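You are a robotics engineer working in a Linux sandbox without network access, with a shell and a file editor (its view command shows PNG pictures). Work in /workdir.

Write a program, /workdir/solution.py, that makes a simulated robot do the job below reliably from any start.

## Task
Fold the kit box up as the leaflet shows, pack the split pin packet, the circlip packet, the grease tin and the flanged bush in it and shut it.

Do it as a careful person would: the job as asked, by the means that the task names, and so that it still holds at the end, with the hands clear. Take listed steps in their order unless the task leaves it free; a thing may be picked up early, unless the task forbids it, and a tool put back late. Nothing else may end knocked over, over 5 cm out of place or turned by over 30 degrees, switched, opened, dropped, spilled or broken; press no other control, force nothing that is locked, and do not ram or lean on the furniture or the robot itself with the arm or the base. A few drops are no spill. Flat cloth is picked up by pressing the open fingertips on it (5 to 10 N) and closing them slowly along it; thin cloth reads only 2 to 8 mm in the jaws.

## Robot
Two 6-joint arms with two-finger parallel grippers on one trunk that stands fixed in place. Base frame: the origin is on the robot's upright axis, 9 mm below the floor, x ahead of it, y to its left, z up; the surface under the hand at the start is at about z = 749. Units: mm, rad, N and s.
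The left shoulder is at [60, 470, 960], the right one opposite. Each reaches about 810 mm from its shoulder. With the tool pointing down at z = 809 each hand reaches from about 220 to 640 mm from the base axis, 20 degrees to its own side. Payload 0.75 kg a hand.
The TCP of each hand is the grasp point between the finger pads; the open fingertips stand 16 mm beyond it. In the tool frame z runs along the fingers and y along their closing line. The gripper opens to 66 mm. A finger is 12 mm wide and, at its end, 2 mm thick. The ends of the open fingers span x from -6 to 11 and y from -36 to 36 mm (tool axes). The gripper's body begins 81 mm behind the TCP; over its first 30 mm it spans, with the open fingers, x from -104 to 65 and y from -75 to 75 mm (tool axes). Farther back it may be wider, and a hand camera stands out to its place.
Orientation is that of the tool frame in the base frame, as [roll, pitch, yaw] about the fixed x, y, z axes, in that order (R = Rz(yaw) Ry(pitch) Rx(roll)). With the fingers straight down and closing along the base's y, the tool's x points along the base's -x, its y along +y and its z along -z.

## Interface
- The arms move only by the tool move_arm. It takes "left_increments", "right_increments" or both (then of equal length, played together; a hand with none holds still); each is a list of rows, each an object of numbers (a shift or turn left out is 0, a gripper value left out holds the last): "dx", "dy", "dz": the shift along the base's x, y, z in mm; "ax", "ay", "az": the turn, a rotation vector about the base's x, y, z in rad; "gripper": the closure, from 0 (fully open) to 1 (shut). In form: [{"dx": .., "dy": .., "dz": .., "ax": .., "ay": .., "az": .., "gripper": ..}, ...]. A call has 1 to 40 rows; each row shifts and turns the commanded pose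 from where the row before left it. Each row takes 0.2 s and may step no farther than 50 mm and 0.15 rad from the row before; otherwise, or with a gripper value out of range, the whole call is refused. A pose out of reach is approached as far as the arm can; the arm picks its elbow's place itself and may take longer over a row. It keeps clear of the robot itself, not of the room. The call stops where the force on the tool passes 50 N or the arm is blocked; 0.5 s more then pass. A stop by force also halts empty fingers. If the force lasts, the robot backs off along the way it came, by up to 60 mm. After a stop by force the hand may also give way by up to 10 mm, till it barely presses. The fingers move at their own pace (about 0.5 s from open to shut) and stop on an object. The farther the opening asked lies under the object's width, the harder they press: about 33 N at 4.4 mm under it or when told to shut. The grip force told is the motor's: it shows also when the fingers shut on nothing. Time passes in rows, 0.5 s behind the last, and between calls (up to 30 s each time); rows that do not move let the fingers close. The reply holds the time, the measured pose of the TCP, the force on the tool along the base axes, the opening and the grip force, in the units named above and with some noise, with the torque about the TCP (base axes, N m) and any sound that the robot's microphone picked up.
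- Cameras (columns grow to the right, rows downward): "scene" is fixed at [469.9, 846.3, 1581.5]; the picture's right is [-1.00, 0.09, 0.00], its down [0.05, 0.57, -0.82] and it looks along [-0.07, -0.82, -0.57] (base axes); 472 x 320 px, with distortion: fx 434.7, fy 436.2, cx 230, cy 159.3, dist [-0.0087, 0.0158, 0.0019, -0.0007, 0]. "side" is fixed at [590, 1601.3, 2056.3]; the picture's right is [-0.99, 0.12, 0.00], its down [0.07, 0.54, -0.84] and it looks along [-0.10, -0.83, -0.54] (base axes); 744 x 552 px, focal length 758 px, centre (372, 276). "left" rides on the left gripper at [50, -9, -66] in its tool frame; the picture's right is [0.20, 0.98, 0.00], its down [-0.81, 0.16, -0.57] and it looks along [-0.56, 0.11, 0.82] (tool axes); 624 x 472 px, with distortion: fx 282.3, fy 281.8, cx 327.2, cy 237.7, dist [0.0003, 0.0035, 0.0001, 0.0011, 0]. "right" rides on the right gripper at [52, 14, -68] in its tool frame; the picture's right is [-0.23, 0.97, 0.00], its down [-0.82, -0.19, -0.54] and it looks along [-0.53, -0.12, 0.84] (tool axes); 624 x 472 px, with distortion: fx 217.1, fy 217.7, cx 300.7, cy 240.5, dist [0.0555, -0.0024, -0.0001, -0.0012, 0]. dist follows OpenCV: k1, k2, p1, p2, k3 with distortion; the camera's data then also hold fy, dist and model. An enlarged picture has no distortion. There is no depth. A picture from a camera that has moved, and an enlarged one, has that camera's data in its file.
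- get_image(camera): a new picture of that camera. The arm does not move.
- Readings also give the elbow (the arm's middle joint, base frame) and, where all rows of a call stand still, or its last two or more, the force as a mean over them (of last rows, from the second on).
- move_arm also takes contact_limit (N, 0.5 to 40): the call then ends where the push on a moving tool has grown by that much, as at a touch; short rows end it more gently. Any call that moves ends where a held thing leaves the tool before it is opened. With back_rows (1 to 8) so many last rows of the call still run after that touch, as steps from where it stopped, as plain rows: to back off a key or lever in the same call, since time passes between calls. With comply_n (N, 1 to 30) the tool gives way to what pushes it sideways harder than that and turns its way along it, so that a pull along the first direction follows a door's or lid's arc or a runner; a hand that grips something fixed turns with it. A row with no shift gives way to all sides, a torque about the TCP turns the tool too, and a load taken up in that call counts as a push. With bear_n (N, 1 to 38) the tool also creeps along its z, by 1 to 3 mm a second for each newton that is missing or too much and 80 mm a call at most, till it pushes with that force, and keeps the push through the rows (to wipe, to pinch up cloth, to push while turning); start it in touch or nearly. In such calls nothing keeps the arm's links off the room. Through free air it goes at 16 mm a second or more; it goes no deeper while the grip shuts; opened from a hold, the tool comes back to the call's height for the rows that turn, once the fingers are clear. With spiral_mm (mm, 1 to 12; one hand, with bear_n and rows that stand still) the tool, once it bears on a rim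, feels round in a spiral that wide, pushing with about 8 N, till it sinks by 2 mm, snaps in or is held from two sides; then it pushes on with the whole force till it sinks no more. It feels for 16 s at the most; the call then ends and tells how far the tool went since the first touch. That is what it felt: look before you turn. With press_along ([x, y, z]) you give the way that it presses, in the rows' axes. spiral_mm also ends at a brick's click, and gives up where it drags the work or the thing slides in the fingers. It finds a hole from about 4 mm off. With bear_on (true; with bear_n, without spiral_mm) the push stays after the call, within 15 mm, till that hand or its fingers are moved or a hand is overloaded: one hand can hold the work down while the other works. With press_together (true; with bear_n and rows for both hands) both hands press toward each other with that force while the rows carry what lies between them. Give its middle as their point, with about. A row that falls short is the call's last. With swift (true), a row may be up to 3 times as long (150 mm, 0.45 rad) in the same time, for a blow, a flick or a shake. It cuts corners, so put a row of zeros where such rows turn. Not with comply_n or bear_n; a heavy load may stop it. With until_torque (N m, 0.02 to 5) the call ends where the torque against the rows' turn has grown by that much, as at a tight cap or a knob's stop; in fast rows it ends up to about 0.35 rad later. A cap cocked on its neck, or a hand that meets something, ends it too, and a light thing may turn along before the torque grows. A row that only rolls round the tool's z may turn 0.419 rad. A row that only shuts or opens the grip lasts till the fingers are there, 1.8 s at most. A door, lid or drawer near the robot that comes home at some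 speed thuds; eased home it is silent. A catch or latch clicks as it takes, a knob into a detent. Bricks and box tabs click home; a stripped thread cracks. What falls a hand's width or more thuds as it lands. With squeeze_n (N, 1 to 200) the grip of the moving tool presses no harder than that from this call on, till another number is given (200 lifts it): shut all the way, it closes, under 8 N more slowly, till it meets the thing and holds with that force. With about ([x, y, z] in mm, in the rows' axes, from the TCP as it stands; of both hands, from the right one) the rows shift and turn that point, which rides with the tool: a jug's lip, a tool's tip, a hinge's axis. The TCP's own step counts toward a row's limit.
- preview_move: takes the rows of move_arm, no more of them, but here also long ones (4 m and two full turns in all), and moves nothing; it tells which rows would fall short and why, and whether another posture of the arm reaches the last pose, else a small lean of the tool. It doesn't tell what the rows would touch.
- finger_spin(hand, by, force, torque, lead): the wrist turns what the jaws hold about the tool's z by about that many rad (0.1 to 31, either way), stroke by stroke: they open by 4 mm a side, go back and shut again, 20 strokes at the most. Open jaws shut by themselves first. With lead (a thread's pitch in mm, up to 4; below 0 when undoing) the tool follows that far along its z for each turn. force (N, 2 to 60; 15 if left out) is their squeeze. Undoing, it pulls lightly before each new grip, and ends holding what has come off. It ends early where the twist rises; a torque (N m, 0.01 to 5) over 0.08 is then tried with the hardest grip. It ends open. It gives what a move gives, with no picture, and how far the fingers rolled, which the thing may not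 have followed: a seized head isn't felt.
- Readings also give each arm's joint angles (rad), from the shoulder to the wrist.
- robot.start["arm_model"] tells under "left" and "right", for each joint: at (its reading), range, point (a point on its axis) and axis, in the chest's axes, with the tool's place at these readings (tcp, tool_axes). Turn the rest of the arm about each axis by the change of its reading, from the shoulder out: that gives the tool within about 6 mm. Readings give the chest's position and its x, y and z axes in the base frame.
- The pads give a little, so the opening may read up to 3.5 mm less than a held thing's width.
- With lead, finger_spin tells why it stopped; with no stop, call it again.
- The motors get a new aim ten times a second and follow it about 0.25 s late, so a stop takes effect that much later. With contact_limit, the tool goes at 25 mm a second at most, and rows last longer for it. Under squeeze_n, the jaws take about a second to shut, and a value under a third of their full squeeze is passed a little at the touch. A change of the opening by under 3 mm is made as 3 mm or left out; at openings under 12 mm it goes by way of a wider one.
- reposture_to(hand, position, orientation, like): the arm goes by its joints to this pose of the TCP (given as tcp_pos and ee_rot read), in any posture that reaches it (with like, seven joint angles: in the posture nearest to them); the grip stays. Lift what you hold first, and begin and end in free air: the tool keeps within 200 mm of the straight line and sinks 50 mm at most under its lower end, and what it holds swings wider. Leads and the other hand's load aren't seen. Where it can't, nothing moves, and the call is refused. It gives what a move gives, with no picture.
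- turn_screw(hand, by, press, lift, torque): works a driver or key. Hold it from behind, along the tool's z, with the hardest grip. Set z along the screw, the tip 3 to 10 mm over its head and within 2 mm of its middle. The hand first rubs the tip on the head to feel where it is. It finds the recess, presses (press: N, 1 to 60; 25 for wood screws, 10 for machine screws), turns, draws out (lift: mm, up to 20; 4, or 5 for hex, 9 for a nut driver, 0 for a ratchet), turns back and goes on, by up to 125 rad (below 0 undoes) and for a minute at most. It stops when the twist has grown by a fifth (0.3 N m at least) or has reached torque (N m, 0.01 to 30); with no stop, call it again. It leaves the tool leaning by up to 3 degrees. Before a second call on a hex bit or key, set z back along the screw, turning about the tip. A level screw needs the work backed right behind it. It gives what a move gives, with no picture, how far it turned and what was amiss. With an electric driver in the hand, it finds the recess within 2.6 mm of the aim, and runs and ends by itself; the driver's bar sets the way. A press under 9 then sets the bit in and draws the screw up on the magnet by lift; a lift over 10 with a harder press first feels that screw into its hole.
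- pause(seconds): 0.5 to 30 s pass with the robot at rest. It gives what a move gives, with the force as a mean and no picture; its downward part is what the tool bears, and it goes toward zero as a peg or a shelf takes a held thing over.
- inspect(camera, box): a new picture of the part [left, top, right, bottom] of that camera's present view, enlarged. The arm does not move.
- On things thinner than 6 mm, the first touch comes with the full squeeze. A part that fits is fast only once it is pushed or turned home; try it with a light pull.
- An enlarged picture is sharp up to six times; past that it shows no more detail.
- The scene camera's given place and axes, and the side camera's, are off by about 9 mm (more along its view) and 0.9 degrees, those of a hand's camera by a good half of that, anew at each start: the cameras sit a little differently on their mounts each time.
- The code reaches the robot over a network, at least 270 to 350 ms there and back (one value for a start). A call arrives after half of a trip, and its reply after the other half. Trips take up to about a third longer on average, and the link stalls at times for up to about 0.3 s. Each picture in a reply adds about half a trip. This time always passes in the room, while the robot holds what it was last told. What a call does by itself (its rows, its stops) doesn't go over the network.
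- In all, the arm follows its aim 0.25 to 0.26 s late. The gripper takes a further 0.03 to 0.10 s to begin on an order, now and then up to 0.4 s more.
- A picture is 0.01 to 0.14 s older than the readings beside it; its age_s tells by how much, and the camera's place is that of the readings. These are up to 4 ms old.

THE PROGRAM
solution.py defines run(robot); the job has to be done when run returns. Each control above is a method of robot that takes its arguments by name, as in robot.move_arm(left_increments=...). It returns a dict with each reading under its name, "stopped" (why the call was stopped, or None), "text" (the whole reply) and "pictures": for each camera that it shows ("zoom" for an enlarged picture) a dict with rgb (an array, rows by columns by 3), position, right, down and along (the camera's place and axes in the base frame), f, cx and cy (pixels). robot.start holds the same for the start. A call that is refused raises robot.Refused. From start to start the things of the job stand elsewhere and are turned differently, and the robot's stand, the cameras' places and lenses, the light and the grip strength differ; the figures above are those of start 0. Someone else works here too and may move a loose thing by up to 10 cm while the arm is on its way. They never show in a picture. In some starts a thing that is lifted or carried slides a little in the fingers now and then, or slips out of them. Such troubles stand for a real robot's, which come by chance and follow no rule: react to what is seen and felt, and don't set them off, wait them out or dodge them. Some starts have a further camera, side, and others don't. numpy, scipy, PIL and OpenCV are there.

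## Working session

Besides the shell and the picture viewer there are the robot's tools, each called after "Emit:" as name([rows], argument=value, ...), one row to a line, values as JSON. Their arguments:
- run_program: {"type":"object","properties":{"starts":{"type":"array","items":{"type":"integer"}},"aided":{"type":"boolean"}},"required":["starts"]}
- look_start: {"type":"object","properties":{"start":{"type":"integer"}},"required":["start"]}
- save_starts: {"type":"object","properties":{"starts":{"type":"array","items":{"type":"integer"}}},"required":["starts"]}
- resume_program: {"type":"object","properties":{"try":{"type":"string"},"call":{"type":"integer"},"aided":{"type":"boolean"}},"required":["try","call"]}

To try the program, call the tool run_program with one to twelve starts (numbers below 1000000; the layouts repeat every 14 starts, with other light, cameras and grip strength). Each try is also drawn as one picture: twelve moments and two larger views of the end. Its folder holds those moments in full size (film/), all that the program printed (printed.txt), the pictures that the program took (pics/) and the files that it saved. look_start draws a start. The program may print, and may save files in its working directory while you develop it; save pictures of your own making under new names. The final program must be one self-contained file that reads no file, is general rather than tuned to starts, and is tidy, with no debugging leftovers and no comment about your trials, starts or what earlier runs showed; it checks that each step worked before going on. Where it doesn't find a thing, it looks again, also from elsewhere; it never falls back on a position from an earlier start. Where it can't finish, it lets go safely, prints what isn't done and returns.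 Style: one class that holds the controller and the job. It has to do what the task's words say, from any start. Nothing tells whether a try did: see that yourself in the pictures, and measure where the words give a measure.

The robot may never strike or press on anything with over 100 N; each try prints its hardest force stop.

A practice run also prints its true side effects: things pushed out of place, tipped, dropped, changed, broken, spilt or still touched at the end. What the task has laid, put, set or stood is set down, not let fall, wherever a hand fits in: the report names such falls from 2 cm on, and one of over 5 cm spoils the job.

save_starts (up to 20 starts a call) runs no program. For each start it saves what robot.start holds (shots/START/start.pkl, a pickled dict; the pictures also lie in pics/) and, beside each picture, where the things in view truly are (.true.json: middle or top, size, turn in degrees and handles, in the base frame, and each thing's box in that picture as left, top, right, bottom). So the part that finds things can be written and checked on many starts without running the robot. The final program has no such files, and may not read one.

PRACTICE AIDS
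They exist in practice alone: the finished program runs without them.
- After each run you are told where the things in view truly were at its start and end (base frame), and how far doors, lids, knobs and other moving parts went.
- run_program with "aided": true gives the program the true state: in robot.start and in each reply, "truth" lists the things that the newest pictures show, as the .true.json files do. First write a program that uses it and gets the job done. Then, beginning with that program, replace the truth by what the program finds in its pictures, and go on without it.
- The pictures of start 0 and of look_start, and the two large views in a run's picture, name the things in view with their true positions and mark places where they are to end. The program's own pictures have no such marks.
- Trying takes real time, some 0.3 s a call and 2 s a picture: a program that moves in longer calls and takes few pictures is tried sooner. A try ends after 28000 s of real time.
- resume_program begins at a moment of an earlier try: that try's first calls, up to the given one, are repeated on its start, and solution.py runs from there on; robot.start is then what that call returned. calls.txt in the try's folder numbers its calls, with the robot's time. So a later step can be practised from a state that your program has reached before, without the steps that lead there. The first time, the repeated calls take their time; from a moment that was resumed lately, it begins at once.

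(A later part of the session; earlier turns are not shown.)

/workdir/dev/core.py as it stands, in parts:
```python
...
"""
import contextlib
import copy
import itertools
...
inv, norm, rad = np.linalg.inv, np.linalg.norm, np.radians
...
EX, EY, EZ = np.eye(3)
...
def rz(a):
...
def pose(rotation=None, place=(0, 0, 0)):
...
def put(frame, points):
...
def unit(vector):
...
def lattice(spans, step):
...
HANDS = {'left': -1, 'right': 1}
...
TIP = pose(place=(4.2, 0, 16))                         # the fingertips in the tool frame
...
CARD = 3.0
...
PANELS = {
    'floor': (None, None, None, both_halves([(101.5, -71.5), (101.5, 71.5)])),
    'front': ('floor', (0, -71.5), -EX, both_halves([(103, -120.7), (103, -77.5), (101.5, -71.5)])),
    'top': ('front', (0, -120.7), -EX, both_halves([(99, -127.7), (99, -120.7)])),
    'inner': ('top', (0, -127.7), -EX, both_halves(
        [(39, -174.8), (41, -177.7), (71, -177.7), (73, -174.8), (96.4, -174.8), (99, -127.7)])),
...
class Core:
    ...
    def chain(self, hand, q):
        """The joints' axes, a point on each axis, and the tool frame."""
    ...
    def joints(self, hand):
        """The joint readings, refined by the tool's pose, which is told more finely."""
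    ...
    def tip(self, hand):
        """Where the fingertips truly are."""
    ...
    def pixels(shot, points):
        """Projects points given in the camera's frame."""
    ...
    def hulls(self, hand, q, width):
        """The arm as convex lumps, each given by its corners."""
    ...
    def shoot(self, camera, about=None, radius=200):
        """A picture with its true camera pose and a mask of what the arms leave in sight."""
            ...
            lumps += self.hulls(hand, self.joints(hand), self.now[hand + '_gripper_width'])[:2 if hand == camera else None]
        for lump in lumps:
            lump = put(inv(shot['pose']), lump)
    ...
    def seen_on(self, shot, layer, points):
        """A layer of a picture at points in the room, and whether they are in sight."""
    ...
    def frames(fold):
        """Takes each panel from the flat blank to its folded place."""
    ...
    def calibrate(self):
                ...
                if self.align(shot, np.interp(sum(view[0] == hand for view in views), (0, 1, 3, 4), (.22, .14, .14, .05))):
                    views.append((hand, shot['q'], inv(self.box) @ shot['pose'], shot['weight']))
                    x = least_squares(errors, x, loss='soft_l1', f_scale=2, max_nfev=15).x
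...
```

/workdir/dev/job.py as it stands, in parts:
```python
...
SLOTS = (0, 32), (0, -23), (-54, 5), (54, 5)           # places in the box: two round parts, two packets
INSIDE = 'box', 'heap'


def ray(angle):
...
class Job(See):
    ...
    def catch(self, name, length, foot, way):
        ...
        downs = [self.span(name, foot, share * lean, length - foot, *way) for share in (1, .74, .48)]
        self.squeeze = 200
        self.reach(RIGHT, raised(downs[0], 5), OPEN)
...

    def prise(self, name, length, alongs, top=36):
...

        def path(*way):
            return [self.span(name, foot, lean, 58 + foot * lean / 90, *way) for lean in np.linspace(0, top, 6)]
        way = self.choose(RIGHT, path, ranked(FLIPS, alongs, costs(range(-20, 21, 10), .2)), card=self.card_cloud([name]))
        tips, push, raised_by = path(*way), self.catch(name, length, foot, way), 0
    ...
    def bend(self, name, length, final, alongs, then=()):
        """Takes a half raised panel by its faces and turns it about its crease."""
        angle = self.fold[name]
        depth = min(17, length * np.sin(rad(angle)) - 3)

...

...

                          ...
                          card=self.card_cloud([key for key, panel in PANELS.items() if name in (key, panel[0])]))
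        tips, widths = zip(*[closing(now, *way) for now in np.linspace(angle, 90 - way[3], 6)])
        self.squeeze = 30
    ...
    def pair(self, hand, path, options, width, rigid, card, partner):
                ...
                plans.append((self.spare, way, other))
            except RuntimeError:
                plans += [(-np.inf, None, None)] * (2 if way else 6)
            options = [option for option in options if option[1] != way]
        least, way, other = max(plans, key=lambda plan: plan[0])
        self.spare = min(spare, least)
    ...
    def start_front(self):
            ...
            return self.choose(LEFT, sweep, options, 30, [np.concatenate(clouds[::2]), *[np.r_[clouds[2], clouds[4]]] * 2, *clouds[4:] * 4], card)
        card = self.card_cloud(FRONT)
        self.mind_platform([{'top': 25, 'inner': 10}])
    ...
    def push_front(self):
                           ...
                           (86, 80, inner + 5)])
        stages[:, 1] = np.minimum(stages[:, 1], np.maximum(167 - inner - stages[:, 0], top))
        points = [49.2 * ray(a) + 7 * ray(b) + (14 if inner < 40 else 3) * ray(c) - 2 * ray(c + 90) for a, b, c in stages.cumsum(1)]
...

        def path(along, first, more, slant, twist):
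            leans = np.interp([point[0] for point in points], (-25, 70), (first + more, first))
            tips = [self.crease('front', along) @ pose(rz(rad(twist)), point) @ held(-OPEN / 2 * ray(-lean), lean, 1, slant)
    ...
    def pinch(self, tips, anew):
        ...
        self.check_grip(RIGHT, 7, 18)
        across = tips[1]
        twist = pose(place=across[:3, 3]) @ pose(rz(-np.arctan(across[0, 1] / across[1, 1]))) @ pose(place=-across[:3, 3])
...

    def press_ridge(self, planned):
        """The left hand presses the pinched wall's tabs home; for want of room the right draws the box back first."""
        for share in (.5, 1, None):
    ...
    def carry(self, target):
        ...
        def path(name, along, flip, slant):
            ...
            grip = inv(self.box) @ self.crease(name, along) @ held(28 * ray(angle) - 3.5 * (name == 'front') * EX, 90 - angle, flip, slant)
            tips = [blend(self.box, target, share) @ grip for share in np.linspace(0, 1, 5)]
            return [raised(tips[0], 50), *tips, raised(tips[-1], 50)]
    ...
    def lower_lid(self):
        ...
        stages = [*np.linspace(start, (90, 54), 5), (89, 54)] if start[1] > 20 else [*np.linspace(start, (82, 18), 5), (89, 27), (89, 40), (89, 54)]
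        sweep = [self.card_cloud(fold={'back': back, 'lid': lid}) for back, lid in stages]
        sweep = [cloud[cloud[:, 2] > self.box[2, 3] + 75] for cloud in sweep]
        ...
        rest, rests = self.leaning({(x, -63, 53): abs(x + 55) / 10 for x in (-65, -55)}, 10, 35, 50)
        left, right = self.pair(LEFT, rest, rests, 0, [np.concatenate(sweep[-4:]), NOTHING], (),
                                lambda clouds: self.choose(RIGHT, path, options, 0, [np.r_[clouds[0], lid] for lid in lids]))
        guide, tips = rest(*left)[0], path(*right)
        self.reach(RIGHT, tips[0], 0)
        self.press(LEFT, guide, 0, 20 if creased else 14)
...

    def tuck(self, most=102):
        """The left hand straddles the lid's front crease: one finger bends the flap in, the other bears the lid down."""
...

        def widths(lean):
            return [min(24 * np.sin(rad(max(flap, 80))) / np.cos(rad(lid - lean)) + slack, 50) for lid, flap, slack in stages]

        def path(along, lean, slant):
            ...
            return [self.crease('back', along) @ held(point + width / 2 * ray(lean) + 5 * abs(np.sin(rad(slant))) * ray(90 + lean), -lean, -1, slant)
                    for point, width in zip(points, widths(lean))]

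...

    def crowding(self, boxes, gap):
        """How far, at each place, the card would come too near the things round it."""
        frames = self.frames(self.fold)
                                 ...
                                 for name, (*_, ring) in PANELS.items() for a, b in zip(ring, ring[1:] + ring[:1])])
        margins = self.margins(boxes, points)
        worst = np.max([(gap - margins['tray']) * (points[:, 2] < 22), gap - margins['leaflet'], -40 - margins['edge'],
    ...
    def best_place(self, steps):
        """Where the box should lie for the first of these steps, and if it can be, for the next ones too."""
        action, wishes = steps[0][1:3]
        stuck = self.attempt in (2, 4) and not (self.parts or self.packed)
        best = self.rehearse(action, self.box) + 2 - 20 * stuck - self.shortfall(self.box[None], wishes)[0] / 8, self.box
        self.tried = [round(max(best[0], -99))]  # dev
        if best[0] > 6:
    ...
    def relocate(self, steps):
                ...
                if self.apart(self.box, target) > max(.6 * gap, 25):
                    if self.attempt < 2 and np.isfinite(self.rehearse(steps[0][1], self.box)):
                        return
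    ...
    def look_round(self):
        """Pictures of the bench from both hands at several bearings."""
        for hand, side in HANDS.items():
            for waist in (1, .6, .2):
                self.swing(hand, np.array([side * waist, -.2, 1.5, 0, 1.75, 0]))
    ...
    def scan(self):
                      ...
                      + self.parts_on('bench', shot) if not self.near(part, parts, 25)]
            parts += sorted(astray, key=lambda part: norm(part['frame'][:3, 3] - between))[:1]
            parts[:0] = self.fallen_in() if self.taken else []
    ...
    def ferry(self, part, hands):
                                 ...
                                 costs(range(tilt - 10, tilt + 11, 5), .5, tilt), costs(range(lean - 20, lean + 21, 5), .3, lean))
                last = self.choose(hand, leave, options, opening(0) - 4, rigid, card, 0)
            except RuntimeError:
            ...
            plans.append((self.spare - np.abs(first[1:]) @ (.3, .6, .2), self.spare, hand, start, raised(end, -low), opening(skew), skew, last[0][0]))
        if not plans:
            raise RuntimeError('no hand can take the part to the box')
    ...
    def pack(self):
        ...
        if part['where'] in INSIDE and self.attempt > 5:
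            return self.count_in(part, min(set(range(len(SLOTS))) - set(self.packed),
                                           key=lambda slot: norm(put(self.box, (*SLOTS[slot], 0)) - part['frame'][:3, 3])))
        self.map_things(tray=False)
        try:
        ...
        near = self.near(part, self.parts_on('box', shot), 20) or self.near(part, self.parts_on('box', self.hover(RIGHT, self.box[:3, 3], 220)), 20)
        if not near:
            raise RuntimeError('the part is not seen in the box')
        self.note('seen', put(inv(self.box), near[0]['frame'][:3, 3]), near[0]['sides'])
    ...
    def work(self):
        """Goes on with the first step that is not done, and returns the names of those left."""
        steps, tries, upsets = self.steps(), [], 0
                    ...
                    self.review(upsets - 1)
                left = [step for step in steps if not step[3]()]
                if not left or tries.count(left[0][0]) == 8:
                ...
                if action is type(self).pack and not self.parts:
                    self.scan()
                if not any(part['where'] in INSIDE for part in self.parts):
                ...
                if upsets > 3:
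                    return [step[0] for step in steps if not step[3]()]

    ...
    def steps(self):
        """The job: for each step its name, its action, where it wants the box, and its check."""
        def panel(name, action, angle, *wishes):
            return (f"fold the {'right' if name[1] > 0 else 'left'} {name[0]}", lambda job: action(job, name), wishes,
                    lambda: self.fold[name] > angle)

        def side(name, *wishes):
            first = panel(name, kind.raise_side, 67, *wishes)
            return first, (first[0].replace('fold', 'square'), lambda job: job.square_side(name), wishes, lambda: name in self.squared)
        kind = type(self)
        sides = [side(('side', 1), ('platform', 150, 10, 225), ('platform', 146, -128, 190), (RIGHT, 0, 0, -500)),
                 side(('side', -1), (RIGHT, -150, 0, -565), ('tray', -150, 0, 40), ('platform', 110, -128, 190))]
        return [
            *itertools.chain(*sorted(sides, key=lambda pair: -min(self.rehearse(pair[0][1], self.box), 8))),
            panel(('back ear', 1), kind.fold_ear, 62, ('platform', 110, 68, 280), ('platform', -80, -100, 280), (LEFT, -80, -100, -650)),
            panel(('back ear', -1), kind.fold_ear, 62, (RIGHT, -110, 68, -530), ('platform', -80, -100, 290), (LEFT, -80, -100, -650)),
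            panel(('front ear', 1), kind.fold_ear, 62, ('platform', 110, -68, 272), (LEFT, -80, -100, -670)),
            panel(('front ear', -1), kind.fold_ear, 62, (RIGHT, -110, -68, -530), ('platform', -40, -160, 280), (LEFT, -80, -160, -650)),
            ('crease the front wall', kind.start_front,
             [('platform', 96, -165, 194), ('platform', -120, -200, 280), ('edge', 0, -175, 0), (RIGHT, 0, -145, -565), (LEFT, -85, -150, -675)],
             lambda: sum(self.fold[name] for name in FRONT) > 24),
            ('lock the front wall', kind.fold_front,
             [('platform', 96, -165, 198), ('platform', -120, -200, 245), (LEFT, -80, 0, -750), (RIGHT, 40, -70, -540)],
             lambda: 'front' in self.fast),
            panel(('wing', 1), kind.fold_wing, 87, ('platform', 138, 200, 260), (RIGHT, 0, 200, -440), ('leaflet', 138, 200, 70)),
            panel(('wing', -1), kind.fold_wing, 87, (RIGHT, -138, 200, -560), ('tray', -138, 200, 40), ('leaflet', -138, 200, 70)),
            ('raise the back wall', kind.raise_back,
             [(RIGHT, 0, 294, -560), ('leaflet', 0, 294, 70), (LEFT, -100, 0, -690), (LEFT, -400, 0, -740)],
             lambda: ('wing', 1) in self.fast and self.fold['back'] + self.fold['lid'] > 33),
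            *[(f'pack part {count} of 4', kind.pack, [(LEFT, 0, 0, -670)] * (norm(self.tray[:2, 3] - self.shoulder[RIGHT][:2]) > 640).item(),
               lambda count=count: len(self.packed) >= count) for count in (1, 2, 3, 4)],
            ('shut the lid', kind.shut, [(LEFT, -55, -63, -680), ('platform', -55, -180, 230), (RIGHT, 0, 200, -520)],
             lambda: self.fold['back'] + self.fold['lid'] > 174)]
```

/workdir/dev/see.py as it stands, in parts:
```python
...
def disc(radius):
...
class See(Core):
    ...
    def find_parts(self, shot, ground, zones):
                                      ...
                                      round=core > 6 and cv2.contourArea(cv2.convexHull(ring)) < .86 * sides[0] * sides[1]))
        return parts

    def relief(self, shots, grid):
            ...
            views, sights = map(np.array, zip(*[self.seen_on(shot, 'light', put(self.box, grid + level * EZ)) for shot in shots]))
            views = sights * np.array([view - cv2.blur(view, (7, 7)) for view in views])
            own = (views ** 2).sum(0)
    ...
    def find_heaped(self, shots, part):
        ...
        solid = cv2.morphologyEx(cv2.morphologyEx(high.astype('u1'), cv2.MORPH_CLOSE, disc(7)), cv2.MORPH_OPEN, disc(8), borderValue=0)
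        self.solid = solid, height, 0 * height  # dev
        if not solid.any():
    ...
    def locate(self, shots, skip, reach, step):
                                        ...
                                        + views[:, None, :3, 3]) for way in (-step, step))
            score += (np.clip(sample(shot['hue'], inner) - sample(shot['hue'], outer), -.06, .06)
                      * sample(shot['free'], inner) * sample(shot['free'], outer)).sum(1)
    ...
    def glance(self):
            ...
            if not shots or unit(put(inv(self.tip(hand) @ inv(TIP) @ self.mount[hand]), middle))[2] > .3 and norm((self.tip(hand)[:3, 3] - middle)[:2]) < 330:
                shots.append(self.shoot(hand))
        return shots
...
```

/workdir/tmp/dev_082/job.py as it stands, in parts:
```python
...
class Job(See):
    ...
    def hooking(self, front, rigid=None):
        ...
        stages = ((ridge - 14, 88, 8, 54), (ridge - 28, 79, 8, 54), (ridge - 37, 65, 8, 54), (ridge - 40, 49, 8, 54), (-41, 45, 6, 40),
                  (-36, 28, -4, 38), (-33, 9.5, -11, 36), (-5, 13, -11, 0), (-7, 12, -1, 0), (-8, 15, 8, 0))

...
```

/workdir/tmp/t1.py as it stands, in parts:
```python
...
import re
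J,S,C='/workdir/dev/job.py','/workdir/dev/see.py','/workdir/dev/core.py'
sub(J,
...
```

```bash
cd /workdir/tmp; cp final.py before_wrap.py; cat > wrap.py <<'EOF'
import tokenize,io,sys,ast
W=120
PRI={'for':0,'if':1,',':2,'or':1.5,'and':1.8,'else':1.2,'+':3,'-':3,'|':3,'&':3.2,'<':3.5,'>':3.5,'*':4,'@':4,'/':4}
def step(src,skip):
    lines=src.split('\n');stack=[];cands={};prev=None;opens={}
    for t in tokenize.generate_tokens(io.StringIO(src).readline):
        r=t.start[0]
        if t.type in(tokenize.NL,tokenize.NEWLINE): opens[r]=list(stack);prev=None;continue
        if stack and prev and len(lines[r-1])>W and t.type!=tokenize.COMMENT:
            binary=prev.type in(tokenize.NAME,tokenize.NUMBER,tokenize.STRING) and prev.string not in('in','else','if','and','or','not','return') or prev.string in')]}'
            kind=',' if prev.string==',' else t.string if t.string in PRI and t.string!=',' and binary else None
            if kind and not(kind==',' and stack[-1][2]): cands.setdefault(r,[]).append((kind,t.start[1],stack[-1][1]+1,len(stack)))
        if t.string=='for' and stack: stack[-1][2]=True
        if t.string=='in' and stack: stack[-1][2]=False
        if t.type==tokenize.OP and t.string in'([{': stack.append([r,t.start[1],False])
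        if t.type==tokenize.OP and t.string in')]}': stack.pop()
        prev=t
    for r,l in enumerate(lines,1):
        if len(l)<=W or l in skip or l.lstrip().startswith('self.note('): continue
        ok=[(5*d+PRI[k]-c/150,c,i) for k,c,i,d in cands.get(r,[]) if len(l[:c].rstrip())<=W and i+len(l)-c<=W and not any(a==r and b>=c for a,b,_ in opens.get(r,[]))]
        if not ok: skip.add(l);print('!!',l);continue
        _,c,i=min(ok);lines[r-1:r]=new=[l[:c].rstrip(),' '*i+l[c:]];print('\n'.join(new))
        return '\n'.join(lines)
for n in('core','see','job'):
    p=f'/workdir/dev/{n}.py';s=s0=open(p).read();skip=set()
    while (t:=step(s,skip)): s=t
    assert ast.dump(ast.parse(s))==ast.dump(ast.parse(s0));open(p,'w').write(s)
EOF
python wrap.py
```

```text
                         if k and (parent == name or k == number) and abs(axis @ way) > .99
                         and abs((a[:2] - point) @ out[:2]) < 1)
                + [np.r_[points[2] + BALL, points[3] + BALL],
                   np.r_[points[1] + 1.6 * BALL, points[2] + BALL, crank + BALL]])
            lumps += self.hulls(hand, self.joints(hand), self.now[hand + '_gripper_width'])[:2
                                                                                            if hand == camera else None]
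        keep = (np.abs(sight[:, 2]) > .15 * far) & (local[:, 2] > .48 * far) & (np.r_[90, list(fold.values())][crease]
                                                                                > 15)
            if (q[1] < 1.1 and .55 < q[2] < 2.9 and .45 < q[4] < 2 and abs(q[3]) < 1.3 and abs(q[5]) < 2
                and sight[2] < -.6
                if self.align(shot,
                              np.interp(sum(view[0] == hand for view in views), (0, 1, 3, 4), (.22, .14, .14, .05))):
SHAPES = {('front', 'top', 'inner'): ((0, 0, 0), (0, 30, 8), (25, 45, 10), (52, 50, 15), (52, 60, 50), (52, 45, 105),
                                      (90, 86, 94)),
          ('back', 'lid', 'flap'): ((0, 0, 0), (0, 0, 45), (20, 10, 48), (40, 6, 48), (40, 25, 55), (5, 25, 55),
                                    (48, 43, 55),
!!         """Where, at a height over the ground, the picture differs from each zone's plain colour, and where it sees at all."""
!!         """The footprints of the parts on a ground made of plain zones: first those that lie flat, then those on edge."""
        layers, sights = zip(*[self.stand_out(shot, ground, zones, height)
                               for height in (1, PART_HEIGHT, 2 * PART_HEIGHT)])
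                    parts.append(dict(frame=frame, sides=np.sort(sides), whole=sight[tuple(ring.T)].all(),
                                      hue=np.median(top),
                                      round=core > 6
                                      and cv2.contourArea(cv2.convexHull(ring)) < .86 * sides[0] * sides[1]))
            views, sights = map(np.array,
                                zip(*[self.seen_on(shot, 'light', put(self.box, grid + level * EZ)) for shot in shots]))
            scores.append(cv2.blur(views.sum(0) ** 2 - own, (13, 13))
                          / (cv2.blur((sights.sum(0) - 1) * own, (13, 13)) + 2e-3))
        solid = cv2.morphologyEx(cv2.morphologyEx(high.astype('u1'), cv2.MORPH_CLOSE, disc(7)), cv2.MORPH_OPEN, disc(8),
                                 borderValue=0)
        hue = max((self.seen_on(shot, 'hue', put(self.box, top)) for shot in shots),
                  key=lambda view: view[1][blob].sum())[0]
            inner, outer = (self.pixels(shot, self.folded(frames, owner, flat + way * outward)[keep]
                                        @ views[:, :3, :3].transpose(0, 2, 1)
!!         """For each pixel of that size: its area in square cm, counted against the card where it lacks the card's colour."""
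                angles = {self.fold[name], self.peak.get(name, 0),
                          *np.arange(min(guess, 0), most, 5 if name in changed else 8.)}
            if not shots or unit(put(inv(self.tip(hand) @ inv(TIP) @ self.mount[hand]),
                                     middle))[2] > .3 and norm((self.tip(hand)[:3, 3] - middle)[:2]) < 330:
            options = sorted(((cost + extra, option) for (cost, option), extra in zip(options, extras)),
                             key=lambda entry: entry[0])
!!         """Where the fingertips can stand on the flat card: open, they stand level; shut, not so flat that they dig in."""
        way = self.choose(RIGHT, path, ranked(FLIPS, alongs, costs(range(-20, 21, 10), .2)),
                          card=self.card_cloud([name]))
!!         """Raises a panel too slippery to prise: its edge rides up the outer finger, then the inner one presses its parent down."""
            return [self.crease(name, along) @ pose(rz(-side * rad(twist)), (length + x, 0, z))
                    @ held(-OPEN / 2 * ray(-lean), lean, flip, side * slant)
            return self.crease(name, along, fold) @ held((length - depth) * ray(fold[name]), 90 - fold[name], flip,
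                                                         slant)
        way = self.choose(RIGHT, path, ranked(FLIPS, alongs, costs(range(-30, 31, 10), .2), costs((10, 5, 0), .2, 10)),
                          20,
        tips = [self.crease(name, along) @ held(radius * ray(now), 90 - now, flip, slant)
                for now in np.linspace(132, 78, 5)]
!!         """One finger stands on a panel's parent, the other bends the panel so far that it will spring back to square."""
        tips = path(*self.choose(RIGHT, path, ranked(FLIPS, alongs, costs(range(-20, 21, 10), .2)), 20,
                                 card=self.card_cloud([name])))
            return [self.crease('front', along) @ pose(rz(rad(twist)), point) @ held(-15 * ray(-lean), lean, 1, slant)
                    for point in points]
            return [self.span('top', -6, lean, width, *way)
                    for lean, width in ((0, 60), (10, 59.4), (19, 58.8), (21, OPEN), (36, OPEN))]
            options = ranked(costs((-85, -60), .05, -85), costs((30, 40, 45, 50, 55), .2, 40),
                             costs(range(-40, 21, 10), .1),
            return self.choose(LEFT, sweep, options, 30,
                               [np.concatenate(clouds[::2]), *[np.r_[clouds[2], clouds[4]]] * 2, *clouds[4:] * 4], card)
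        self.move(LEFT, *tips[3:], speed=20,
                  push=[6 * self.crease('front')[:3, :3] @ ray(a) for a in (105, 120, 132, 142)])
!!         """The left hand's lower fingertip raises the front wall against the sides and bears on it; the right hand holds the floor."""
        first, last, forces = ((6, 20, 5), (74, 20, 5), (0, 2, 4, 4, 4, 4)) if front < 20 else ((6, 2, 0), (88, 6, 1),
                                                                                                (0, 1, 1, 2, 2, 3))
        stages = np.array([(front, top, inner),
                           *np.linspace(np.add(first, (front, top, inner)), np.add(last, (0, top, inner)), 5),
        points = [49.2 * ray(a) + 7 * ray(b) + (14 if inner < 40 else 3) * ray(c) - 2 * ray(c + 90)
                  for a, b, c in stages.cumsum(1)]
        points.insert(0,
                      points[0] + (36 * ray(14) if front < 20 else max(38 * ray(front + top + inner)[0] + 14, 20) * EX))
            tips = [self.crease('front', along) @ pose(rz(rad(twist)), point)
                    @ held(-OPEN / 2 * ray(-lean), lean, 1, slant)
        for cost, option in ranked(spots, costs(range(least, 66, 5), .2, 43), costs(range(-60, 61, 10), .05),
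                                   costs((90, -90))):
        stages = ((-26, 82, 8, 56), (-36, 65, 8, 56), (-39, 49, 8, 56), (-41, 45, 6, 40), (-36, 28, -4, 38),
                  (-33, 9.5, -11, 36),
            return [self.crease('front', along) @ pose(rz(rad(twist)))
                    @ held((x, 0, z) + width / 2 * ray(-lean), lean, flip, slant)
!!         """The right hand rolls the inner wall down; where the ears are in its way, the left lets the front wall back."""
            self.move(RIGHT, self.wanted(RIGHT), self.box @ tips[3], speed=10, push=force * self.box[:3, 1] - 8 * EZ,
                      width=(self.width[RIGHT], 40))
        self.move(RIGHT, self.wanted(RIGHT), *self.box @ tips[4:6], speed=15,
                  push=np.outer((8, 8, 3), -EZ) + self.box[:3, 1], width=(40, 36, 36))
        twist = pose(place=across[:3, 3]) @ pose(rz(-np.arctan(across[0, 1] / across[1, 1]))) @ pose(place=-across[:3,
                                                                                                                   3])
            grip = inv(self.box) @ self.crease(name, along) @ held(28 * ray(angle) - 3.5 * (name == 'front') * EX,
                                                                   90 - angle, flip, slant)
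        options = ranked(walls, costs((0, 30) if ('wing', 1) in walls else (-40, 0, 40), .02), FLIPS,
                         costs(range(-30, 31, 15), .1))
        (flip, along, slant), radius = self.bend('flap', 40.1, 98, alongs,
                                                 [dict(zip(('back', 'lid', 'flap'), stage)) for stage in stages])
        tips = [self.crease('flap', along, {'back': back, 'lid': lid})
                @ held(radius * ray(flap) + 3 * EX, 90 - flap, flip, slant)
        pulls = [force * self.crease('back')[:3, :3] @ ray(stage[0] + 30)
                 for force, stage in zip((3, 4, 3, 1, 0, 0), stages)]
        stages = [*np.linspace(start, (90, 54), 5), (89, 54)] if start[1] > 20 else [*np.linspace(start, (82, 18), 5),
                                                                                     (89, 27), (89, 40), (89, 54)]
            path, options = by_wall, ranked(costs((30, 40, 50), .1), costs(range(0, 121, 15)),
                                            costs(range(-180, 180, 45), .01))
            path, options = by_top, ranked(costs((60, 75), .1, 75), costs((30, 20), .4, 30), costs((0, 10, 20), .2, 10),
                                           costs(range(-135, 136, 45), .01))
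                                lambda clouds: self.choose(RIGHT, path, options, 0,
                                                           [np.r_[clouds[0], lid] for lid in lids]))
!!         """The left hand straddles the lid's front crease: one finger bends the flap in, the other bears the lid down."""
        stages = (lid, flap - 25, 22), (max(lid + 2, 53), flap + 10,
                                        22), (59, 80, 16), (63, 94, 7), (68, most, 3), (78, most - 2, 2)
            return [min(24 * np.sin(rad(max(flap, 80))) / np.cos(rad(lid - lean)) + slack, 50)
                    for lid, flap, slack in stages]
            return [self.crease('back', along) @ held(point + width / 2 * ray(lean)
                                                      + 5 * abs(np.sin(rad(slant))) * ray(90 + lean), -lean, -1, slant)
            self.move(LEFT, self.wanted(LEFT), path(*way)[stage], speed=20,
                      width=(self.width[LEFT], widths(way[1])[stage]),
        way = self.choose(LEFT, path, ranked(costs((-60, -40), .05), costs(range(30, 56, 5), .2, 35),
                                             costs(range(-30, 31, 10), .15)), 40)
        self.move(RIGHT, pose(place=15 * self.box[:3, 1] + 25 * EZ) @ self.wanted(RIGHT), speed=30, push=(0, 0, 0),
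                  free=False)
            self.move(LEFT, raised(self.wanted(LEFT), 3), speed=10, width=self.width[LEFT] + 10, push=(0, 0, 0),
                      free=False)
        for name, frame, half in (('tray', self.tray, TRAY[:2] + 4),
                                  ('leaflet', self.leaflet @ pose(place=150 * EY), (210, 150))):
        return norm([np.zeros(len(boxes))] + [np.maximum(limit - self.margins(boxes, np.array([(x, y, 0)]))[kind][:, 0],
                                                         0)
        points = np.concatenate([put(frames[name],
                                     np.linspace((*a, 0), (*b, 0), int(norm(np.subtract(a, b)) / 23) + 1, False))
        best = self.rehearse(action, self.box) + 2 - 20 * stuck - self.shortfall(self.box[None],
                                                                                 wishes)[0] / 8, self.box
!!         cost = self.shortfall(boxes, wishes) + self.apart(boxes, self.box) / 25 + 60 * stuck * (self.apart(boxes, self.box) < 50)
        cost += sum(.25 * .75 ** k * np.minimum(self.shortfall(boxes, step[2]), 40)
                    for k, step in enumerate(steps[1:5]))
        cost += 3 * np.max([self.crowding(np.array([blend(self.box, box, share) for box in boxes]), 0)
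                            for share in (.3, .6)], 0)
!!         """Slides the box to a better place; a flat blank that must move and will not be dragged gets a wing for a handle."""
        self.things = put(self.leaflet,
                          [LEAFLET * [x, up, up] for x in np.linspace(-1, 1, 19) for up in np.linspace(0, 1, 14)])
        marks, eyes = put(self.box, lattice([(-150, 150), (-170, 290), (0, 0)], 60)), [eye[:3, 3]
                                                                                       for eye in self.fixed.values()]
            for waist, stoop in zip((*np.linspace(self.rest[hand][0], -.25 * side, 4), -.25 * side, -.5 * side),
                                    (0, 0, 0, 0, .4, .4)):
                hidden = sum((norm(np.cross(cloud - eye, unit(marks - eye)), axis=2).min(0) < 40).mean()
                             for eye in eyes)
        return [part for part in parts
                if part['frame'][0, 3] > 190 and self.margins(part['frame'][None], np.zeros((1, 3)))['leaflet'] > 10]
            astray = [part
                      for part in self.parts_on('bench', self.hover(self.nearest(between), between, 290, self.attempt))
        shots = [self.hover(RIGHT, put(self.box, (x, 0, 0)), 200, self.attempt + view)
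                 for x, view in ((-70, 0), (70, 0), (0, 1), (0, 2))]
                options = ranked(places, {half + twist + skew / 4: abs(twist) / turns[-1] for half in (0, 180)
                                          for twist in turns},
                                 costs(range(tilt - 10, tilt + 11, 5), .5, tilt),
                                 costs(range(lean - 20, lean + 21, 5), .3, lean))
            low = put(end @ inv(start) @ part['frame'],
                      border(part['sides'] / 2, 10)[0])[:, 2].min() - self.box[2, 3] - CARD
            plans.append((self.spare - np.abs(first[1:]) @ (.3, .6, .2), self.spare, hand, start, raised(end, -low),
                          opening(skew), skew, last[0][0]))
        twists = costs(range(0, 360, 30)) if part['round'] else {half + skew: abs(skew) / 3 for half in (0, 180)
                                                                 for skew in (-10, 0, 10)}
                way = self.choose(hand, path, ranked(twists, FLIPS, costs(range(20, 46, 5), .1)), rigid=NOTHING,
                                  card=self.card_cloud())
        tips = path(*self.choose(hand, path, ranked(costs(range(0, 61, 10), .1), costs((0, 180))), 20,
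                                 card=self.card_cloud()))
        tips = path(*self.choose(hand, path, ranked(costs((0, 180)), FLIPS, costs(range(-40, 41, 10), .2)), 40,
                                 card=self.card_cloud()))
                                           key=lambda slot: norm(put(self.box, (*SLOTS[slot], 0))
                                                                 - part['frame'][:3, 3])))
        near = self.near(part, self.parts_on('box', shot),
                         20) or self.near(part, self.parts_on('box', self.hover(RIGHT, self.box[:3, 3], 220)), 20)
            return first, (first[0].replace('fold', 'square'), lambda job: job.square_side(name), wishes,
                           lambda: name in self.squared)
            panel(('back ear', 1), kind.fold_ear, 62, ('platform', 110, 68, 280), ('platform', -80, -100, 280),
                  (LEFT, -80, -100, -650)),
            panel(('back ear', -1), kind.fold_ear, 62, (RIGHT, -110, 68, -530), ('platform', -80, -100, 290),
                  (LEFT, -80, -100, -650)),
            panel(('front ear', -1), kind.fold_ear, 62, (RIGHT, -110, -68, -530), ('platform', -40, -160, 280),
                  (LEFT, -80, -160, -650)),
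             [('platform', 96, -165, 194), ('platform', -120, -200, 280), ('edge', 0, -175, 0), (RIGHT, 0, -145, -565),
              (LEFT, -85, -150, -675)],
            panel(('wing', 1), kind.fold_wing, 87, ('platform', 138, 200, 260), (RIGHT, 0, 200, -440),
                  ('leaflet', 138, 200, 70)),
            panel(('wing', -1), kind.fold_wing, 87, (RIGHT, -138, 200, -560), ('tray', -138, 200, 40),
                  ('leaflet', -138, 200, 70)),
            *[(f'pack part {count} of 4', kind.pack,
               [(LEFT, 0, 0, -670)] * (norm(self.tray[:2, 3] - self.shoulder[RIGHT][:2]) > 640).item(),
```

```bash
cd /workdir/tmp; cat > t2.py <<'EOF'
from ed import sub
J,S,C='/workdir/dev/job.py','/workdir/dev/see.py','/workdir/dev/core.py'
sub(C,
("            lumps += self.hulls(","        for lump in lumps"),
"""            arm = self.hulls(hand, self.joints(hand), self.now[hand + '_gripper_width'])
            lumps += arm[:2] if hand == camera else arm
""",
("        keep = (np.abs(sight[:, 2])","        cut = "),
"""        angle = np.r_[90, list(fold.values())][crease]
        keep = (np.abs(sight[:, 2]) > .15 * far) & (local[:, 2] > .48 * far) & (angle > 15)
""",
"""                and sight[2] < -.6
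                    and place[2]""","""                    and sight[2] < -.6 and place[2]""",
("                if self.align(shot,\n","                    views.append"),
"""                slack = np.interp(sum(view[0] == hand for view in views), (0, 1, 3, 4), (.22, .14, .14, .05))
                if self.align(shot, slack):
""")
sub(S,
("SHAPES = ","GRID = "),
"""SHAPES = {('front', 'top', 'inner'): ((0, 0, 0), (0, 30, 8), (25, 45, 10), (52, 50, 15), (52, 60, 50),
                                      (52, 45, 105), (90, 86, 94)),
          ('back', 'lid', 'flap'): ((0, 0, 0), (0, 0, 45), (20, 10, 48), (40, 6, 48), (40, 25, 55), (5, 25, 55),
                                    (48, 43, 55), (69, 47, 55), (86, 60, 55), (86, 79, 92), (89, 91, 86))}
""",
"each zone's plain colour, and where it sees at all.","each zone's plain colour, and what it sees.",
"plain zones: first those that lie flat, then those on edge.","plain zones: first the flat ones, then those on edge.",
("                    parts.append(dict(frame","        return parts"),
"""                    rounded = cv2.contourArea(cv2.convexHull(ring)) < .86 * sides[0] * sides[1]
                    parts.append(dict(frame=frame, sides=np.sort(sides), whole=sight[tuple(ring.T)].all(),
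                                      hue=np.median(top), round=core > 6 and rounded))
""",
("            views, sights = map(","            views = sights"),
"""            places = put(self.box, grid + level * EZ)
            views, sights = map(np.array, zip(*[self.seen_on(shot, 'light', places) for shot in shots]))
""",
("        solid = cv2.morphologyEx(cv2.morphologyEx(high","        self.solid = solid"),
"""        solid = cv2.morphologyEx(high.astype('u1'), cv2.MORPH_CLOSE, disc(7))
        solid = cv2.morphologyEx(solid, cv2.MORPH_OPEN, disc(8), borderValue=0)
""",
("            inner, outer = (self.pixels(shot, self.folded","            score += "),
"""            swings, shifts = views[:, :3, :3].transpose(0, 2, 1), views[:, None, :3, 3]
            inner, outer = (self.pixels(shot, self.folded(frames, owner, flat + way * outward)[keep] @ swings + shifts)
                            for way in (-step, step))
""",
"its area in square cm, counted against the card where it lacks the card's colour.","its area in square cm, negative where it lacks the card's colour.",
("            if not shots or unit(","                shots.append(self.shoot(hand))"),
"""            tip = self.tip(hand)
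            ahead = unit(put(inv(tip @ inv(TIP) @ self.mount[hand]), middle))[2] > .3
            if not shots or ahead and norm((tip[:3, 3] - middle)[:2]) < 330:
""")
sub(J,
"on the flat card: open, they stand level; shut, not so flat that they dig in.","on the flat card: level if open, and not so flat that they dig in.",
"Raises a panel too slippery to prise: its edge rides up the outer finger, then the inner one presses its parent down.",
"Raises a panel too slippery to prise: its edge rides up one finger, then the other presses its parent.",
("            return self.crease(name, along, fold) @ held((length - depth)","\n        def path(*way):\n            folds"),
"""            grip = held((length - depth) * ray(fold[name]), 90 - fold[name], flip, slant)
            return self.crease(name, along, fold) @ grip
""",
("        way = self.choose(RIGHT, path, ranked(FLIPS, alongs, costs(range(-30, 31, 10), .2), costs((10","        tips, widths = zip"),
"""        options = ranked(FLIPS, alongs, costs(range(-30, 31, 10), .2), costs((10, 5, 0), .2, 10))
        moving = [key for key, panel in PANELS.items() if name in (key, panel[0])]
        way = self.choose(RIGHT, path, options, 20, card=self.card_cloud(moving))
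""",
"the other bends the panel so far that it will spring back to square.","the other bends the panel so far that it springs back square.",
("            options = ranked(costs((-85, -60), .05, -85)","        card = self.card_cloud(FRONT)"),
"""            options = ranked(costs((-85, -60), .05, -85), costs((30, 40, 45, 50, 55), .2, 40),
                             costs(range(-40, 21, 10), .1), costs(range(-45, 16, 15), .1))
            rigid = [np.concatenate(clouds[::2]), *[np.r_[clouds[2], clouds[4]]] * 2, *clouds[4:] * 4]
            return self.choose(LEFT, sweep, options, 30, rigid, card)
""",
("""        \"\"\"The left hand's lower fingertip raises""","        stages[:, 1] = "),
'''        """The left hand's lower finger raises the front wall and bears on it; the right hand holds the floor."""
        start = front, top, inner = [self.fold[name] for name in FRONT]
        if front < 20:
            first, last, forces = (6, 20, 5), (74, 20, 5), (0, 2, 4, 4, 4, 4)
            approach = 36 * ray(14)
        else:
            first, last, forces = (6, 2, 0), (88, 6, 1), (0, 1, 1, 2, 2, 3)
            approach = max(38 * ray(front + top + inner)[0] + 14, 20) * EX
        rising = np.linspace(np.add(first, start), np.add(last, (0, top, inner)), 5)
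        stages = np.array([start, *rising, (86, 80, inner + 5)])
''',
("        points.insert(0,","\n        def path(along, first, more"),"        points.insert(0, points[0] + approach)\n",
"""                  (-33, 9.5, -11, 36),
                  (-5,""","""                  (-33, 9.5, -11, 36), (-5,""",
"where the ears are in its way, the left lets","if the ears are in its way, the left lets",
("        across = tips[1]","\n    def press_ridge"),
"""        pivot, angle = tips[1][:3, 3], np.arctan(tips[1][0, 1] / tips[1][1, 1])
        self.look(PINCHED, self.box @ pose(rz(-angle), pivot) @ pose(place=-pivot))
""",
("            angle = self.fold[name]\n            grip = inv","            tips = [blend"),
"""            point = 28 * ray(self.fold[name]) - 3.5 * (name == 'front') * EX
            grip = inv(self.box) @ self.crease(name, along) @ held(point, 90 - self.fold[name], flip, slant)
""",
("        (flip, along, slant), radius = self.bend","        tips = [self.crease('flap'"),
"""        folds = [dict(zip(('back', 'lid', 'flap'), stage)) for stage in stages]
        (flip, along, slant), radius = self.bend('flap', 40.1, 98, alongs, folds)
""",
("        stages = [*np.linspace(start, (90, 54)","        sweep = [self.card_cloud(fold={'back'"),
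"""        if start[1] > 20:
            stages = [*np.linspace(start, (90, 54), 5), (89, 54)]
        else:
            stages = [*np.linspace(start, (82, 18), 5), (89, 27), (89, 40), (89, 54)]
""",
("            path, options = by_top,","        lids = "),
"""            path, options = by_top, ranked(costs((60, 75), .1, 75), costs((30, 20), .4, 30),
                                           costs((0, 10, 20), .2, 10), costs(range(-135, 136, 45), .01))
""",
("        left, right = self.pair(LEFT, rest","        guide, tips"),
"""        left, right = self.pair(
            LEFT, rest, rests, 0, [np.concatenate(sweep[-4:]), NOTHING], (),
            lambda clouds: self.choose(RIGHT, path, options, 0, [np.r_[clouds[0], lid] for lid in lids]))
""",
"    def tuck(self, most=102):","    def tuck(self):",
"one finger bends the flap in, the other bears the lid down.","one finger bends the flap in, one bears the lid down.",
("        stages = (lid, flap - 25, 22)","\n        def widths"),
"""        stages = ((lid, flap - 25, 22), (max(lid + 2, 53), flap + 10, 22),
                  (59, 80, 16), (63, 94, 7), (68, 102, 3), (78, 100, 2))
""",
("            return [self.crease('back', along) @ held(point + width","                    for point, width in zip(points, widths"),
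"""            offset = 5 * abs(np.sin(rad(slant))) * ray(90 + lean)
            return [self.crease('back', along) @ held(point + width / 2 * ray(lean) + offset, -lean, -1, slant)
""",
"""widths(way[1])[stage]),
                      push=inward""","widths(way[1])[stage]), push=inward",
("        way = self.choose(LEFT, path, ranked(costs((-60, -40)","        self.squeeze = 200"),
"""        options = ranked(costs((-60, -40), .05), costs(range(30, 56, 5), .2, 35), costs(range(-30, 31, 10), .15))
        way = self.choose(LEFT, path, options, 40)
""",
("        return norm([np.zeros(len(boxes))]","\n    def crowding"),
"""        misses = [limit - self.margins(boxes, np.array([(x, y, 0)]))[kind][:, 0] for kind, x, y, limit in wishes]
        return norm(np.maximum([np.zeros(len(boxes)), *misses], 0), axis=0)
""",
("        points = np.concatenate([put(frames[name],\n","        margins = self.margins(boxes, points)"),
"""        points = np.concatenate([
            put(frames[name], np.linspace((*a, 0), (*b, 0), int(norm(np.subtract(a, b)) / 23) + 1, False))
            for name, (*_, ring) in PANELS.items() for a, b in zip(ring, ring[1:] + ring[:1])])
""",
("        best = self.rehearse(action, self.box) + 2","        self.tried = "),
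"""        loss = self.shortfall(self.box[None], wishes)[0] / 8
        best = self.rehearse(action, self.box) + 2 - 20 * stuck - loss, self.box
""",
"        cost = self.shortfall(boxes, wishes) + self.apart(boxes, self.box) / 25 + 60 * stuck * (self.apart(boxes, self.box) < 50)",
"        travel = self.apart(boxes, self.box)\n        cost = self.shortfall(boxes, wishes) + travel / 25 + 60 * stuck * (travel < 50)",
"a flat blank that must move and will not be dragged gets","a flat blank that will not be dragged gets",
("        marks, eyes = ","        for hand, side in HANDS.items():\n            options = []"),
"""        marks = put(self.box, lattice([(-150, 150), (-170, 290), (0, 0)], 60))
        eyes = [eye[:3, 3] for eye in self.fixed.values()]
""",
("            astray = [part\n","            parts += sorted(astray"),
"""            views = self.hover(self.nearest(between), between, 290, self.attempt), shot
            astray = [part for view in views for part in self.parts_on('bench', view) if not self.near(part, parts, 25)]
""",
("                options = ranked(places, {half","                last = self.choose"),
"""                twists = {half + twist + skew / 4: abs(twist) / turns[-1] for half in (0, 180) for twist in turns}
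                options = ranked(places, twists, costs(range(tilt - 10, tilt + 11, 5), .5, tilt),
                                 costs(range(lean - 20, lean + 21, 5), .3, lean))
""",
("            low = put(end @","        if not plans:"),
"""            laid = put(end @ inv(start) @ part['frame'], border(part['sides'] / 2, 10)[0])
            end = raised(end, self.box[2, 3] + CARD - laid[:, 2].min())
            merit = self.spare - np.abs(first[1:]) @ (.3, .6, .2)
            plans.append((merit, self.spare, hand, start, end, opening(skew), skew, last[0][0]))
""",
("        twists = costs(range(0, 360, 30)) if part['round'] else","                break\n            except RuntimeError:\n                continue\n        else:"),
"""        skews = {half + skew: abs(skew) / 3 for half in (0, 180) for skew in (-10, 0, 10)}
        options = ranked(costs(range(0, 360, 30)) if part['round'] else skews, FLIPS, costs(range(20, 46, 5), .1))
        for hand in HANDS:
            try:
                way = self.choose(hand, path, options, rigid=NOTHING, card=self.card_cloud())
""",
("            return self.count_in(part, min(set(","        self.map_things(tray=False)"),
"""            gaps = norm(put(inv(self.box), part['frame'][:3, 3])[:2] - SLOTS, axis=1)
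            return self.count_in(part, next(int(slot) for slot in gaps.argsort() if slot not in self.packed))
""",
("        near = self.near(part, self.parts_on('box', shot),","        if not near:\n            raise RuntimeError('the part is not seen"),
"""        near = (self.near(part, self.parts_on('box', shot), 20)
                or self.near(part, self.parts_on('box', self.hover(RIGHT, self.box[:3, 3], 220)), 20))
""")
t=open(J).read();i=t.index("        def panel(name, action, angle, *wishes)")
t=t[:i]+'''        def panel(name, action, angle, *wishes):
            title = f"fold the {RIGHT if name[1] > 0 else LEFT} {name[0]}"
            return Step(title, lambda job: action(job, name), wishes, lambda: self.fold[name] > angle)

        def side(name, *wishes):
            first = panel(name, kind.raise_side, 67, *wishes)
            title = first.title.replace('fold', 'square')
            return first, Step(title, lambda job: job.square_side(name), wishes, lambda: name in self.squared)

        def part(count):
            wishes = [(LEFT, 0, 0, -670)] if norm(self.tray[:2, 3] - self.shoulder[RIGHT][:2]) > 640 else []
            return Step(f'pack part {count} of 4', kind.pack, wishes, lambda: len(self.packed) >= count)
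        kind = type(self)
        sides = [side(('side', 1), ('platform', 150, 10, 225), ('platform', 146, -128, 190), (RIGHT, 0, 0, -500)),
                 side(('side', -1), (RIGHT, -150, 0, -565), ('tray', -150, 0, 40), ('platform', 110, -128, 190))]
        return [
            *itertools.chain(*sorted(sides, key=lambda pair: -min(self.rehearse(pair[0].action, self.box), 8))),
            panel(('back ear', 1), kind.fold_ear, 62,
                  ('platform', 110, 68, 280), ('platform', -80, -100, 280), (LEFT, -80, -100, -650)),
            panel(('back ear', -1), kind.fold_ear, 62,
                  (RIGHT, -110, 68, -530), ('platform', -80, -100, 290), (LEFT, -80, -100, -650)),
            panel(('front ear', 1), kind.fold_ear, 62,
                  ('platform', 110, -68, 272), (LEFT, -80, -100, -670)),
            panel(('front ear', -1), kind.fold_ear, 62,
                  (RIGHT, -110, -68, -530), ('platform', -40, -160, 280), (LEFT, -80, -160, -650)),
            Step('crease the front wall', kind.start_front,
                 [('platform', 96, -165, 194), ('platform', -120, -200, 280), ('edge', 0, -175, 0),
                  (RIGHT, 0, -145, -565), (LEFT, -85, -150, -675)],
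                 lambda: sum(self.fold[name] for name in FRONT) > 24),
            Step('lock the front wall', kind.fold_front,
                 [('platform', 96, -165, 198), ('platform', -120, -200, 245),
                  (LEFT, -80, 0, -750), (RIGHT, 40, -70, -540)],
                 lambda: 'front' in self.fast),
            panel(('wing', 1), kind.fold_wing, 87,
                  ('platform', 138, 200, 260), (RIGHT, 0, 200, -440), ('leaflet', 138, 200, 70)),
            panel(('wing', -1), kind.fold_wing, 87,
                  (RIGHT, -138, 200, -560), ('tray', -138, 200, 40), ('leaflet', -138, 200, 70)),
            Step('raise the back wall', kind.raise_back,
                 [(RIGHT, 0, 294, -560), ('leaflet', 0, 294, 70), (LEFT, -100, 0, -690), (LEFT, -400, 0, -740)],
                 lambda: ('wing', 1) in self.fast and self.fold['back'] + self.fold['lid'] > 33),
            *map(part, (1, 2, 3, 4)),
            Step('shut the lid', kind.shut,
                 [(LEFT, -55, -63, -680), ('platform', -55, -180, 230), (RIGHT, 0, 200, -520)],
                 lambda: self.fold['back'] + self.fold['lid'] > 174)]
'''
open(J,'w').write(t)
sub(J,
"INSIDE = 'box', 'heap'\n","INSIDE = 'box', 'heap'\nStep = collections.namedtuple('Step', 'title action wishes done')\n",
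"action, wishes = steps[0][1:3]","action, wishes = steps[0].action, steps[0].wishes",
"self.shortfall(boxes, step[2])","self.shortfall(boxes, step.wishes)",
"self.rehearse(steps[0][1], self.box)","self.rehearse(steps[0].action, self.box)",
("                left = [step for step in steps if not step[3]()]","                    self.scan()"),
"""                left = [step for step in steps if not step.done()]
                if not left or tries.count(left[0].title) == 8:
                    return [step.title for step in left]
                title, action = left[0].title, left[0].action
                self.attempt, upsets = tries.count(title), 0
                tries.append(title)
                self.begin(steps.index(left[0]), title)
                if action is type(self).pack and not self.parts:
""",
"[step[0] for step in steps if not step[3]()]","[step.title for step in steps if not step.done()]",
"returns the names of those left","returns the titles of those left",
"for each step its name,","for each step its title,")
sub(C,"import contextlib\n","import collections\nimport contextlib\n")
EOF
python t2.py && python build.py final.py && awk 'length>120{print FNR": "$0}' final.py; cat map.py | head -20 | cut -c1-260; grep -n "def begin" -A8 ../dev/dbg.py | cut -c1-200; cat drv_dev.py
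```

```text
2367 lines; longest 120 ; prints 5
import os;os.environ['OMP_NUM_THREADS']=os.environ['OPENBLAS_NUM_THREADS']='1'
import sys,time,copy;sys.path[:0]=['/workdir/tmp']
from off import *
from multiprocessing import Pool
base=load('074_start103','cal');base.dry=True;base.rest={'left':np.array([-.55,-.2,1.85,0,1.45,0]),'right':np.array([.3,-.2,1.85,0,1.45,0])}
def fresh(x,y,yaw,fold):
    s=copy.copy(base)
    for k in('goal','push','width','fold'): setattr(s,k,dict(getattr(base,k)))
    s.zero={h:np.zeros(6) for h in HANDS}
    s.box=pose(rz(rad(yaw)),(x,y,738));s.fold.update(fold);return s
F1={('side',1):89,('side',-1):89};EARS=[(e,k) for e in('back ear','front ear') for k in(1,-1)]
F2={**F1,**{e:80 for e in EARS}};F3={**F2,'front':90,'top':85,'inner':95,('front ear',1):90,('front ear',-1):90}
F4={**F3,('wing',1):97,('wing',-1):97};F5={**F4,'back':38,'lid':5,'flap':46}
def hold(s): s.press(L,s.lean_on({(-100,y,50.7):abs(y-10)/10 for y in (-25,-10,10,30)},15,68),0,18)
STEPS=dict(
 Rs=({},lambda s:s.fold_side(('side',1))),Ls=({('side',1):80},lambda s:s.fold_side(('side',-1))),
 **{short(e):(F1,lambda s,e=e:s.fold_ear(e)) for e in EARS},
 start=(F2,lambda s:s.start_front()),
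 lock=({**F2,'top':32,'inner':4},lambda s:s.fold_front()),
 Rw=(F3,lambda s:s.fold_wing(('wing',1))),Lw=(F3,lambda s:s.fold_wing(('wing',-1))),
124:    def begin(s,k,name):
125-        print('STEP',k,name,'t=%.0f'%s.now['t'],'call',s.robot.n,flush=True)
126-        pickle.dump(({k:v for k,v in s.__dict__.items() if k!='robot'},s.robot.n),open(f'state_{s.robot.n}.pkl','wb'))
127-        if k>=s.__dict__.get('last',99) or s.attempt>=s.__dict__.get('most',9): raise SystemError('enough')
128-    def go(s):
129-        left=s.work()
130-        if left: print('FAILED',left[0]);return
131-        for h in HANDS: s.clear(h)
132-        s.mark('end');s.look();print('DONE',{short(k):round(v) for k,v in s.true_fold().items()})
import sys,os;sys.path[:0]=['/workdir/dev']
from dbg import *
@guarded
def run(robot):
    s=X(Spy(robot));s.most=7;n=int(os.getcwd().split('start')[-1])
    if n%4==1: s.fixed.pop('side',0)
    s.survey(); s.anchor()
    s.go()
```

```bash
cd /workdir/tmp; sed 's#/workdir/dev/#/workdir/tmp/dev_116/#' build.py > build_old.py; python build_old.py old116.py; grep -n "def log" -A6 ../dev/dbg.py | cut -c1-260; cat rf.py | cut -c1-220; cat off.py | cut -c1-220; ls ../runs/116_start303/state_*; ls ../runs/112*/log*heap* | head -3
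```

```text
2234 lines; longest 158 ; prints 5
83:    def log(s,tag,shots,**k):
84-        S=[{**{a:b for a,b in x.items() if a not in('tan','hue','light','rgb','free')},'png':cv2.imencode('.png',np.dstack([x['rgb'],x['free'].astype('u1')]))[1]} for x in shots]
85-        pickle.dump(dict(shots=S,box=s.box,fold=dict(s.fold),tray=s.tray,things=s.truth(),off=s.__dict__.get('off'),**k),open(f'log_{s.robot.n:04d}_{tag}.pkl','wb'))
86-    def shoot(s,*a,**k):
87-        sh=super().shoot(*a,**k);s.__dict__.setdefault('T',{}).update(s.truth());return sh
88-    def fine_box(s,T):
89-        F={NAMES[n[8:]]:t['now'] for n,t in T.items() if n[8:] in NAMES};fr=s.frames({**s.fold,**F});A=[];B=[]
from ev import *
import time
def one(f):
    s,d=prep(f);t=time.time()
    if 'review' in f:
        try: See.refit(s,d['shots']);sh=s.refine(d['shots'],dict.fromkeys(CREASES,.5),(2,))
        except RuntimeError: sh=-1
    else: sh=s.fit(d['shots'],list(d['expect']))
    e=None if d['B'] is None else s.apart(d['B'],s.box)
    return f.split('runs/')[1][:-4]+' %.2f e%.0f t%.0f '%(sh,e or 0,time.time()-t)+' '.join(f"{short(k)} {s.fold[k]:.0f}/{v:.0f}" for k,v in d['F'].items() if abs(s.fold[k]-v)>6 and k not in s.fast)
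if __name__=='__main__':
    with Pool(2) as p: print(*p.map(one,sys.argv[1:],1),sep='\n')
import sys;sys.path[:0]=['/workdir/dev']
from dbg import *
def load(run,name):
    s=X.__new__(X);s.__dict__.update(pickle.load(open(f'/workdir/runs/{run}/state_{name}.pkl','rb'))[0]);return s
np.set_printoptions(precision=2)
../runs/116_start303/state_114.pkl
../runs/116_start303/state_156.pkl
../runs/116_start303/state_167.pkl
../runs/116_start303/state_188.pkl
../runs/116_start303/state_203.pkl
../runs/116_start303/state_216.pkl
../runs/116_start303/state_253.pkl
../runs/116_start303/state_285.pkl
../runs/116_start303/state_362.pkl
../runs/116_start303/state_447.pkl
../runs/116_start303/state_494.pkl
../runs/116_start303/state_540.pkl
../runs/116_start303/state_603.pkl
../runs/116_start303/state_639.pkl
../runs/116_start303/state_66.pkl
../runs/116_start303/state_666.pkl
../runs/116_start303/state_705.pkl
../runs/116_start303/state_716.pkl
../runs/116_start303/state_750.pkl
../runs/116_start303/state_99.pkl
../runs/116_start303/state_end.pkl
../runs/112_start237/log_0630_heap.pkl
../runs/112_start237/log_0712_heap.pkl
../runs/112_start237/log_0766_heap.pkl
```

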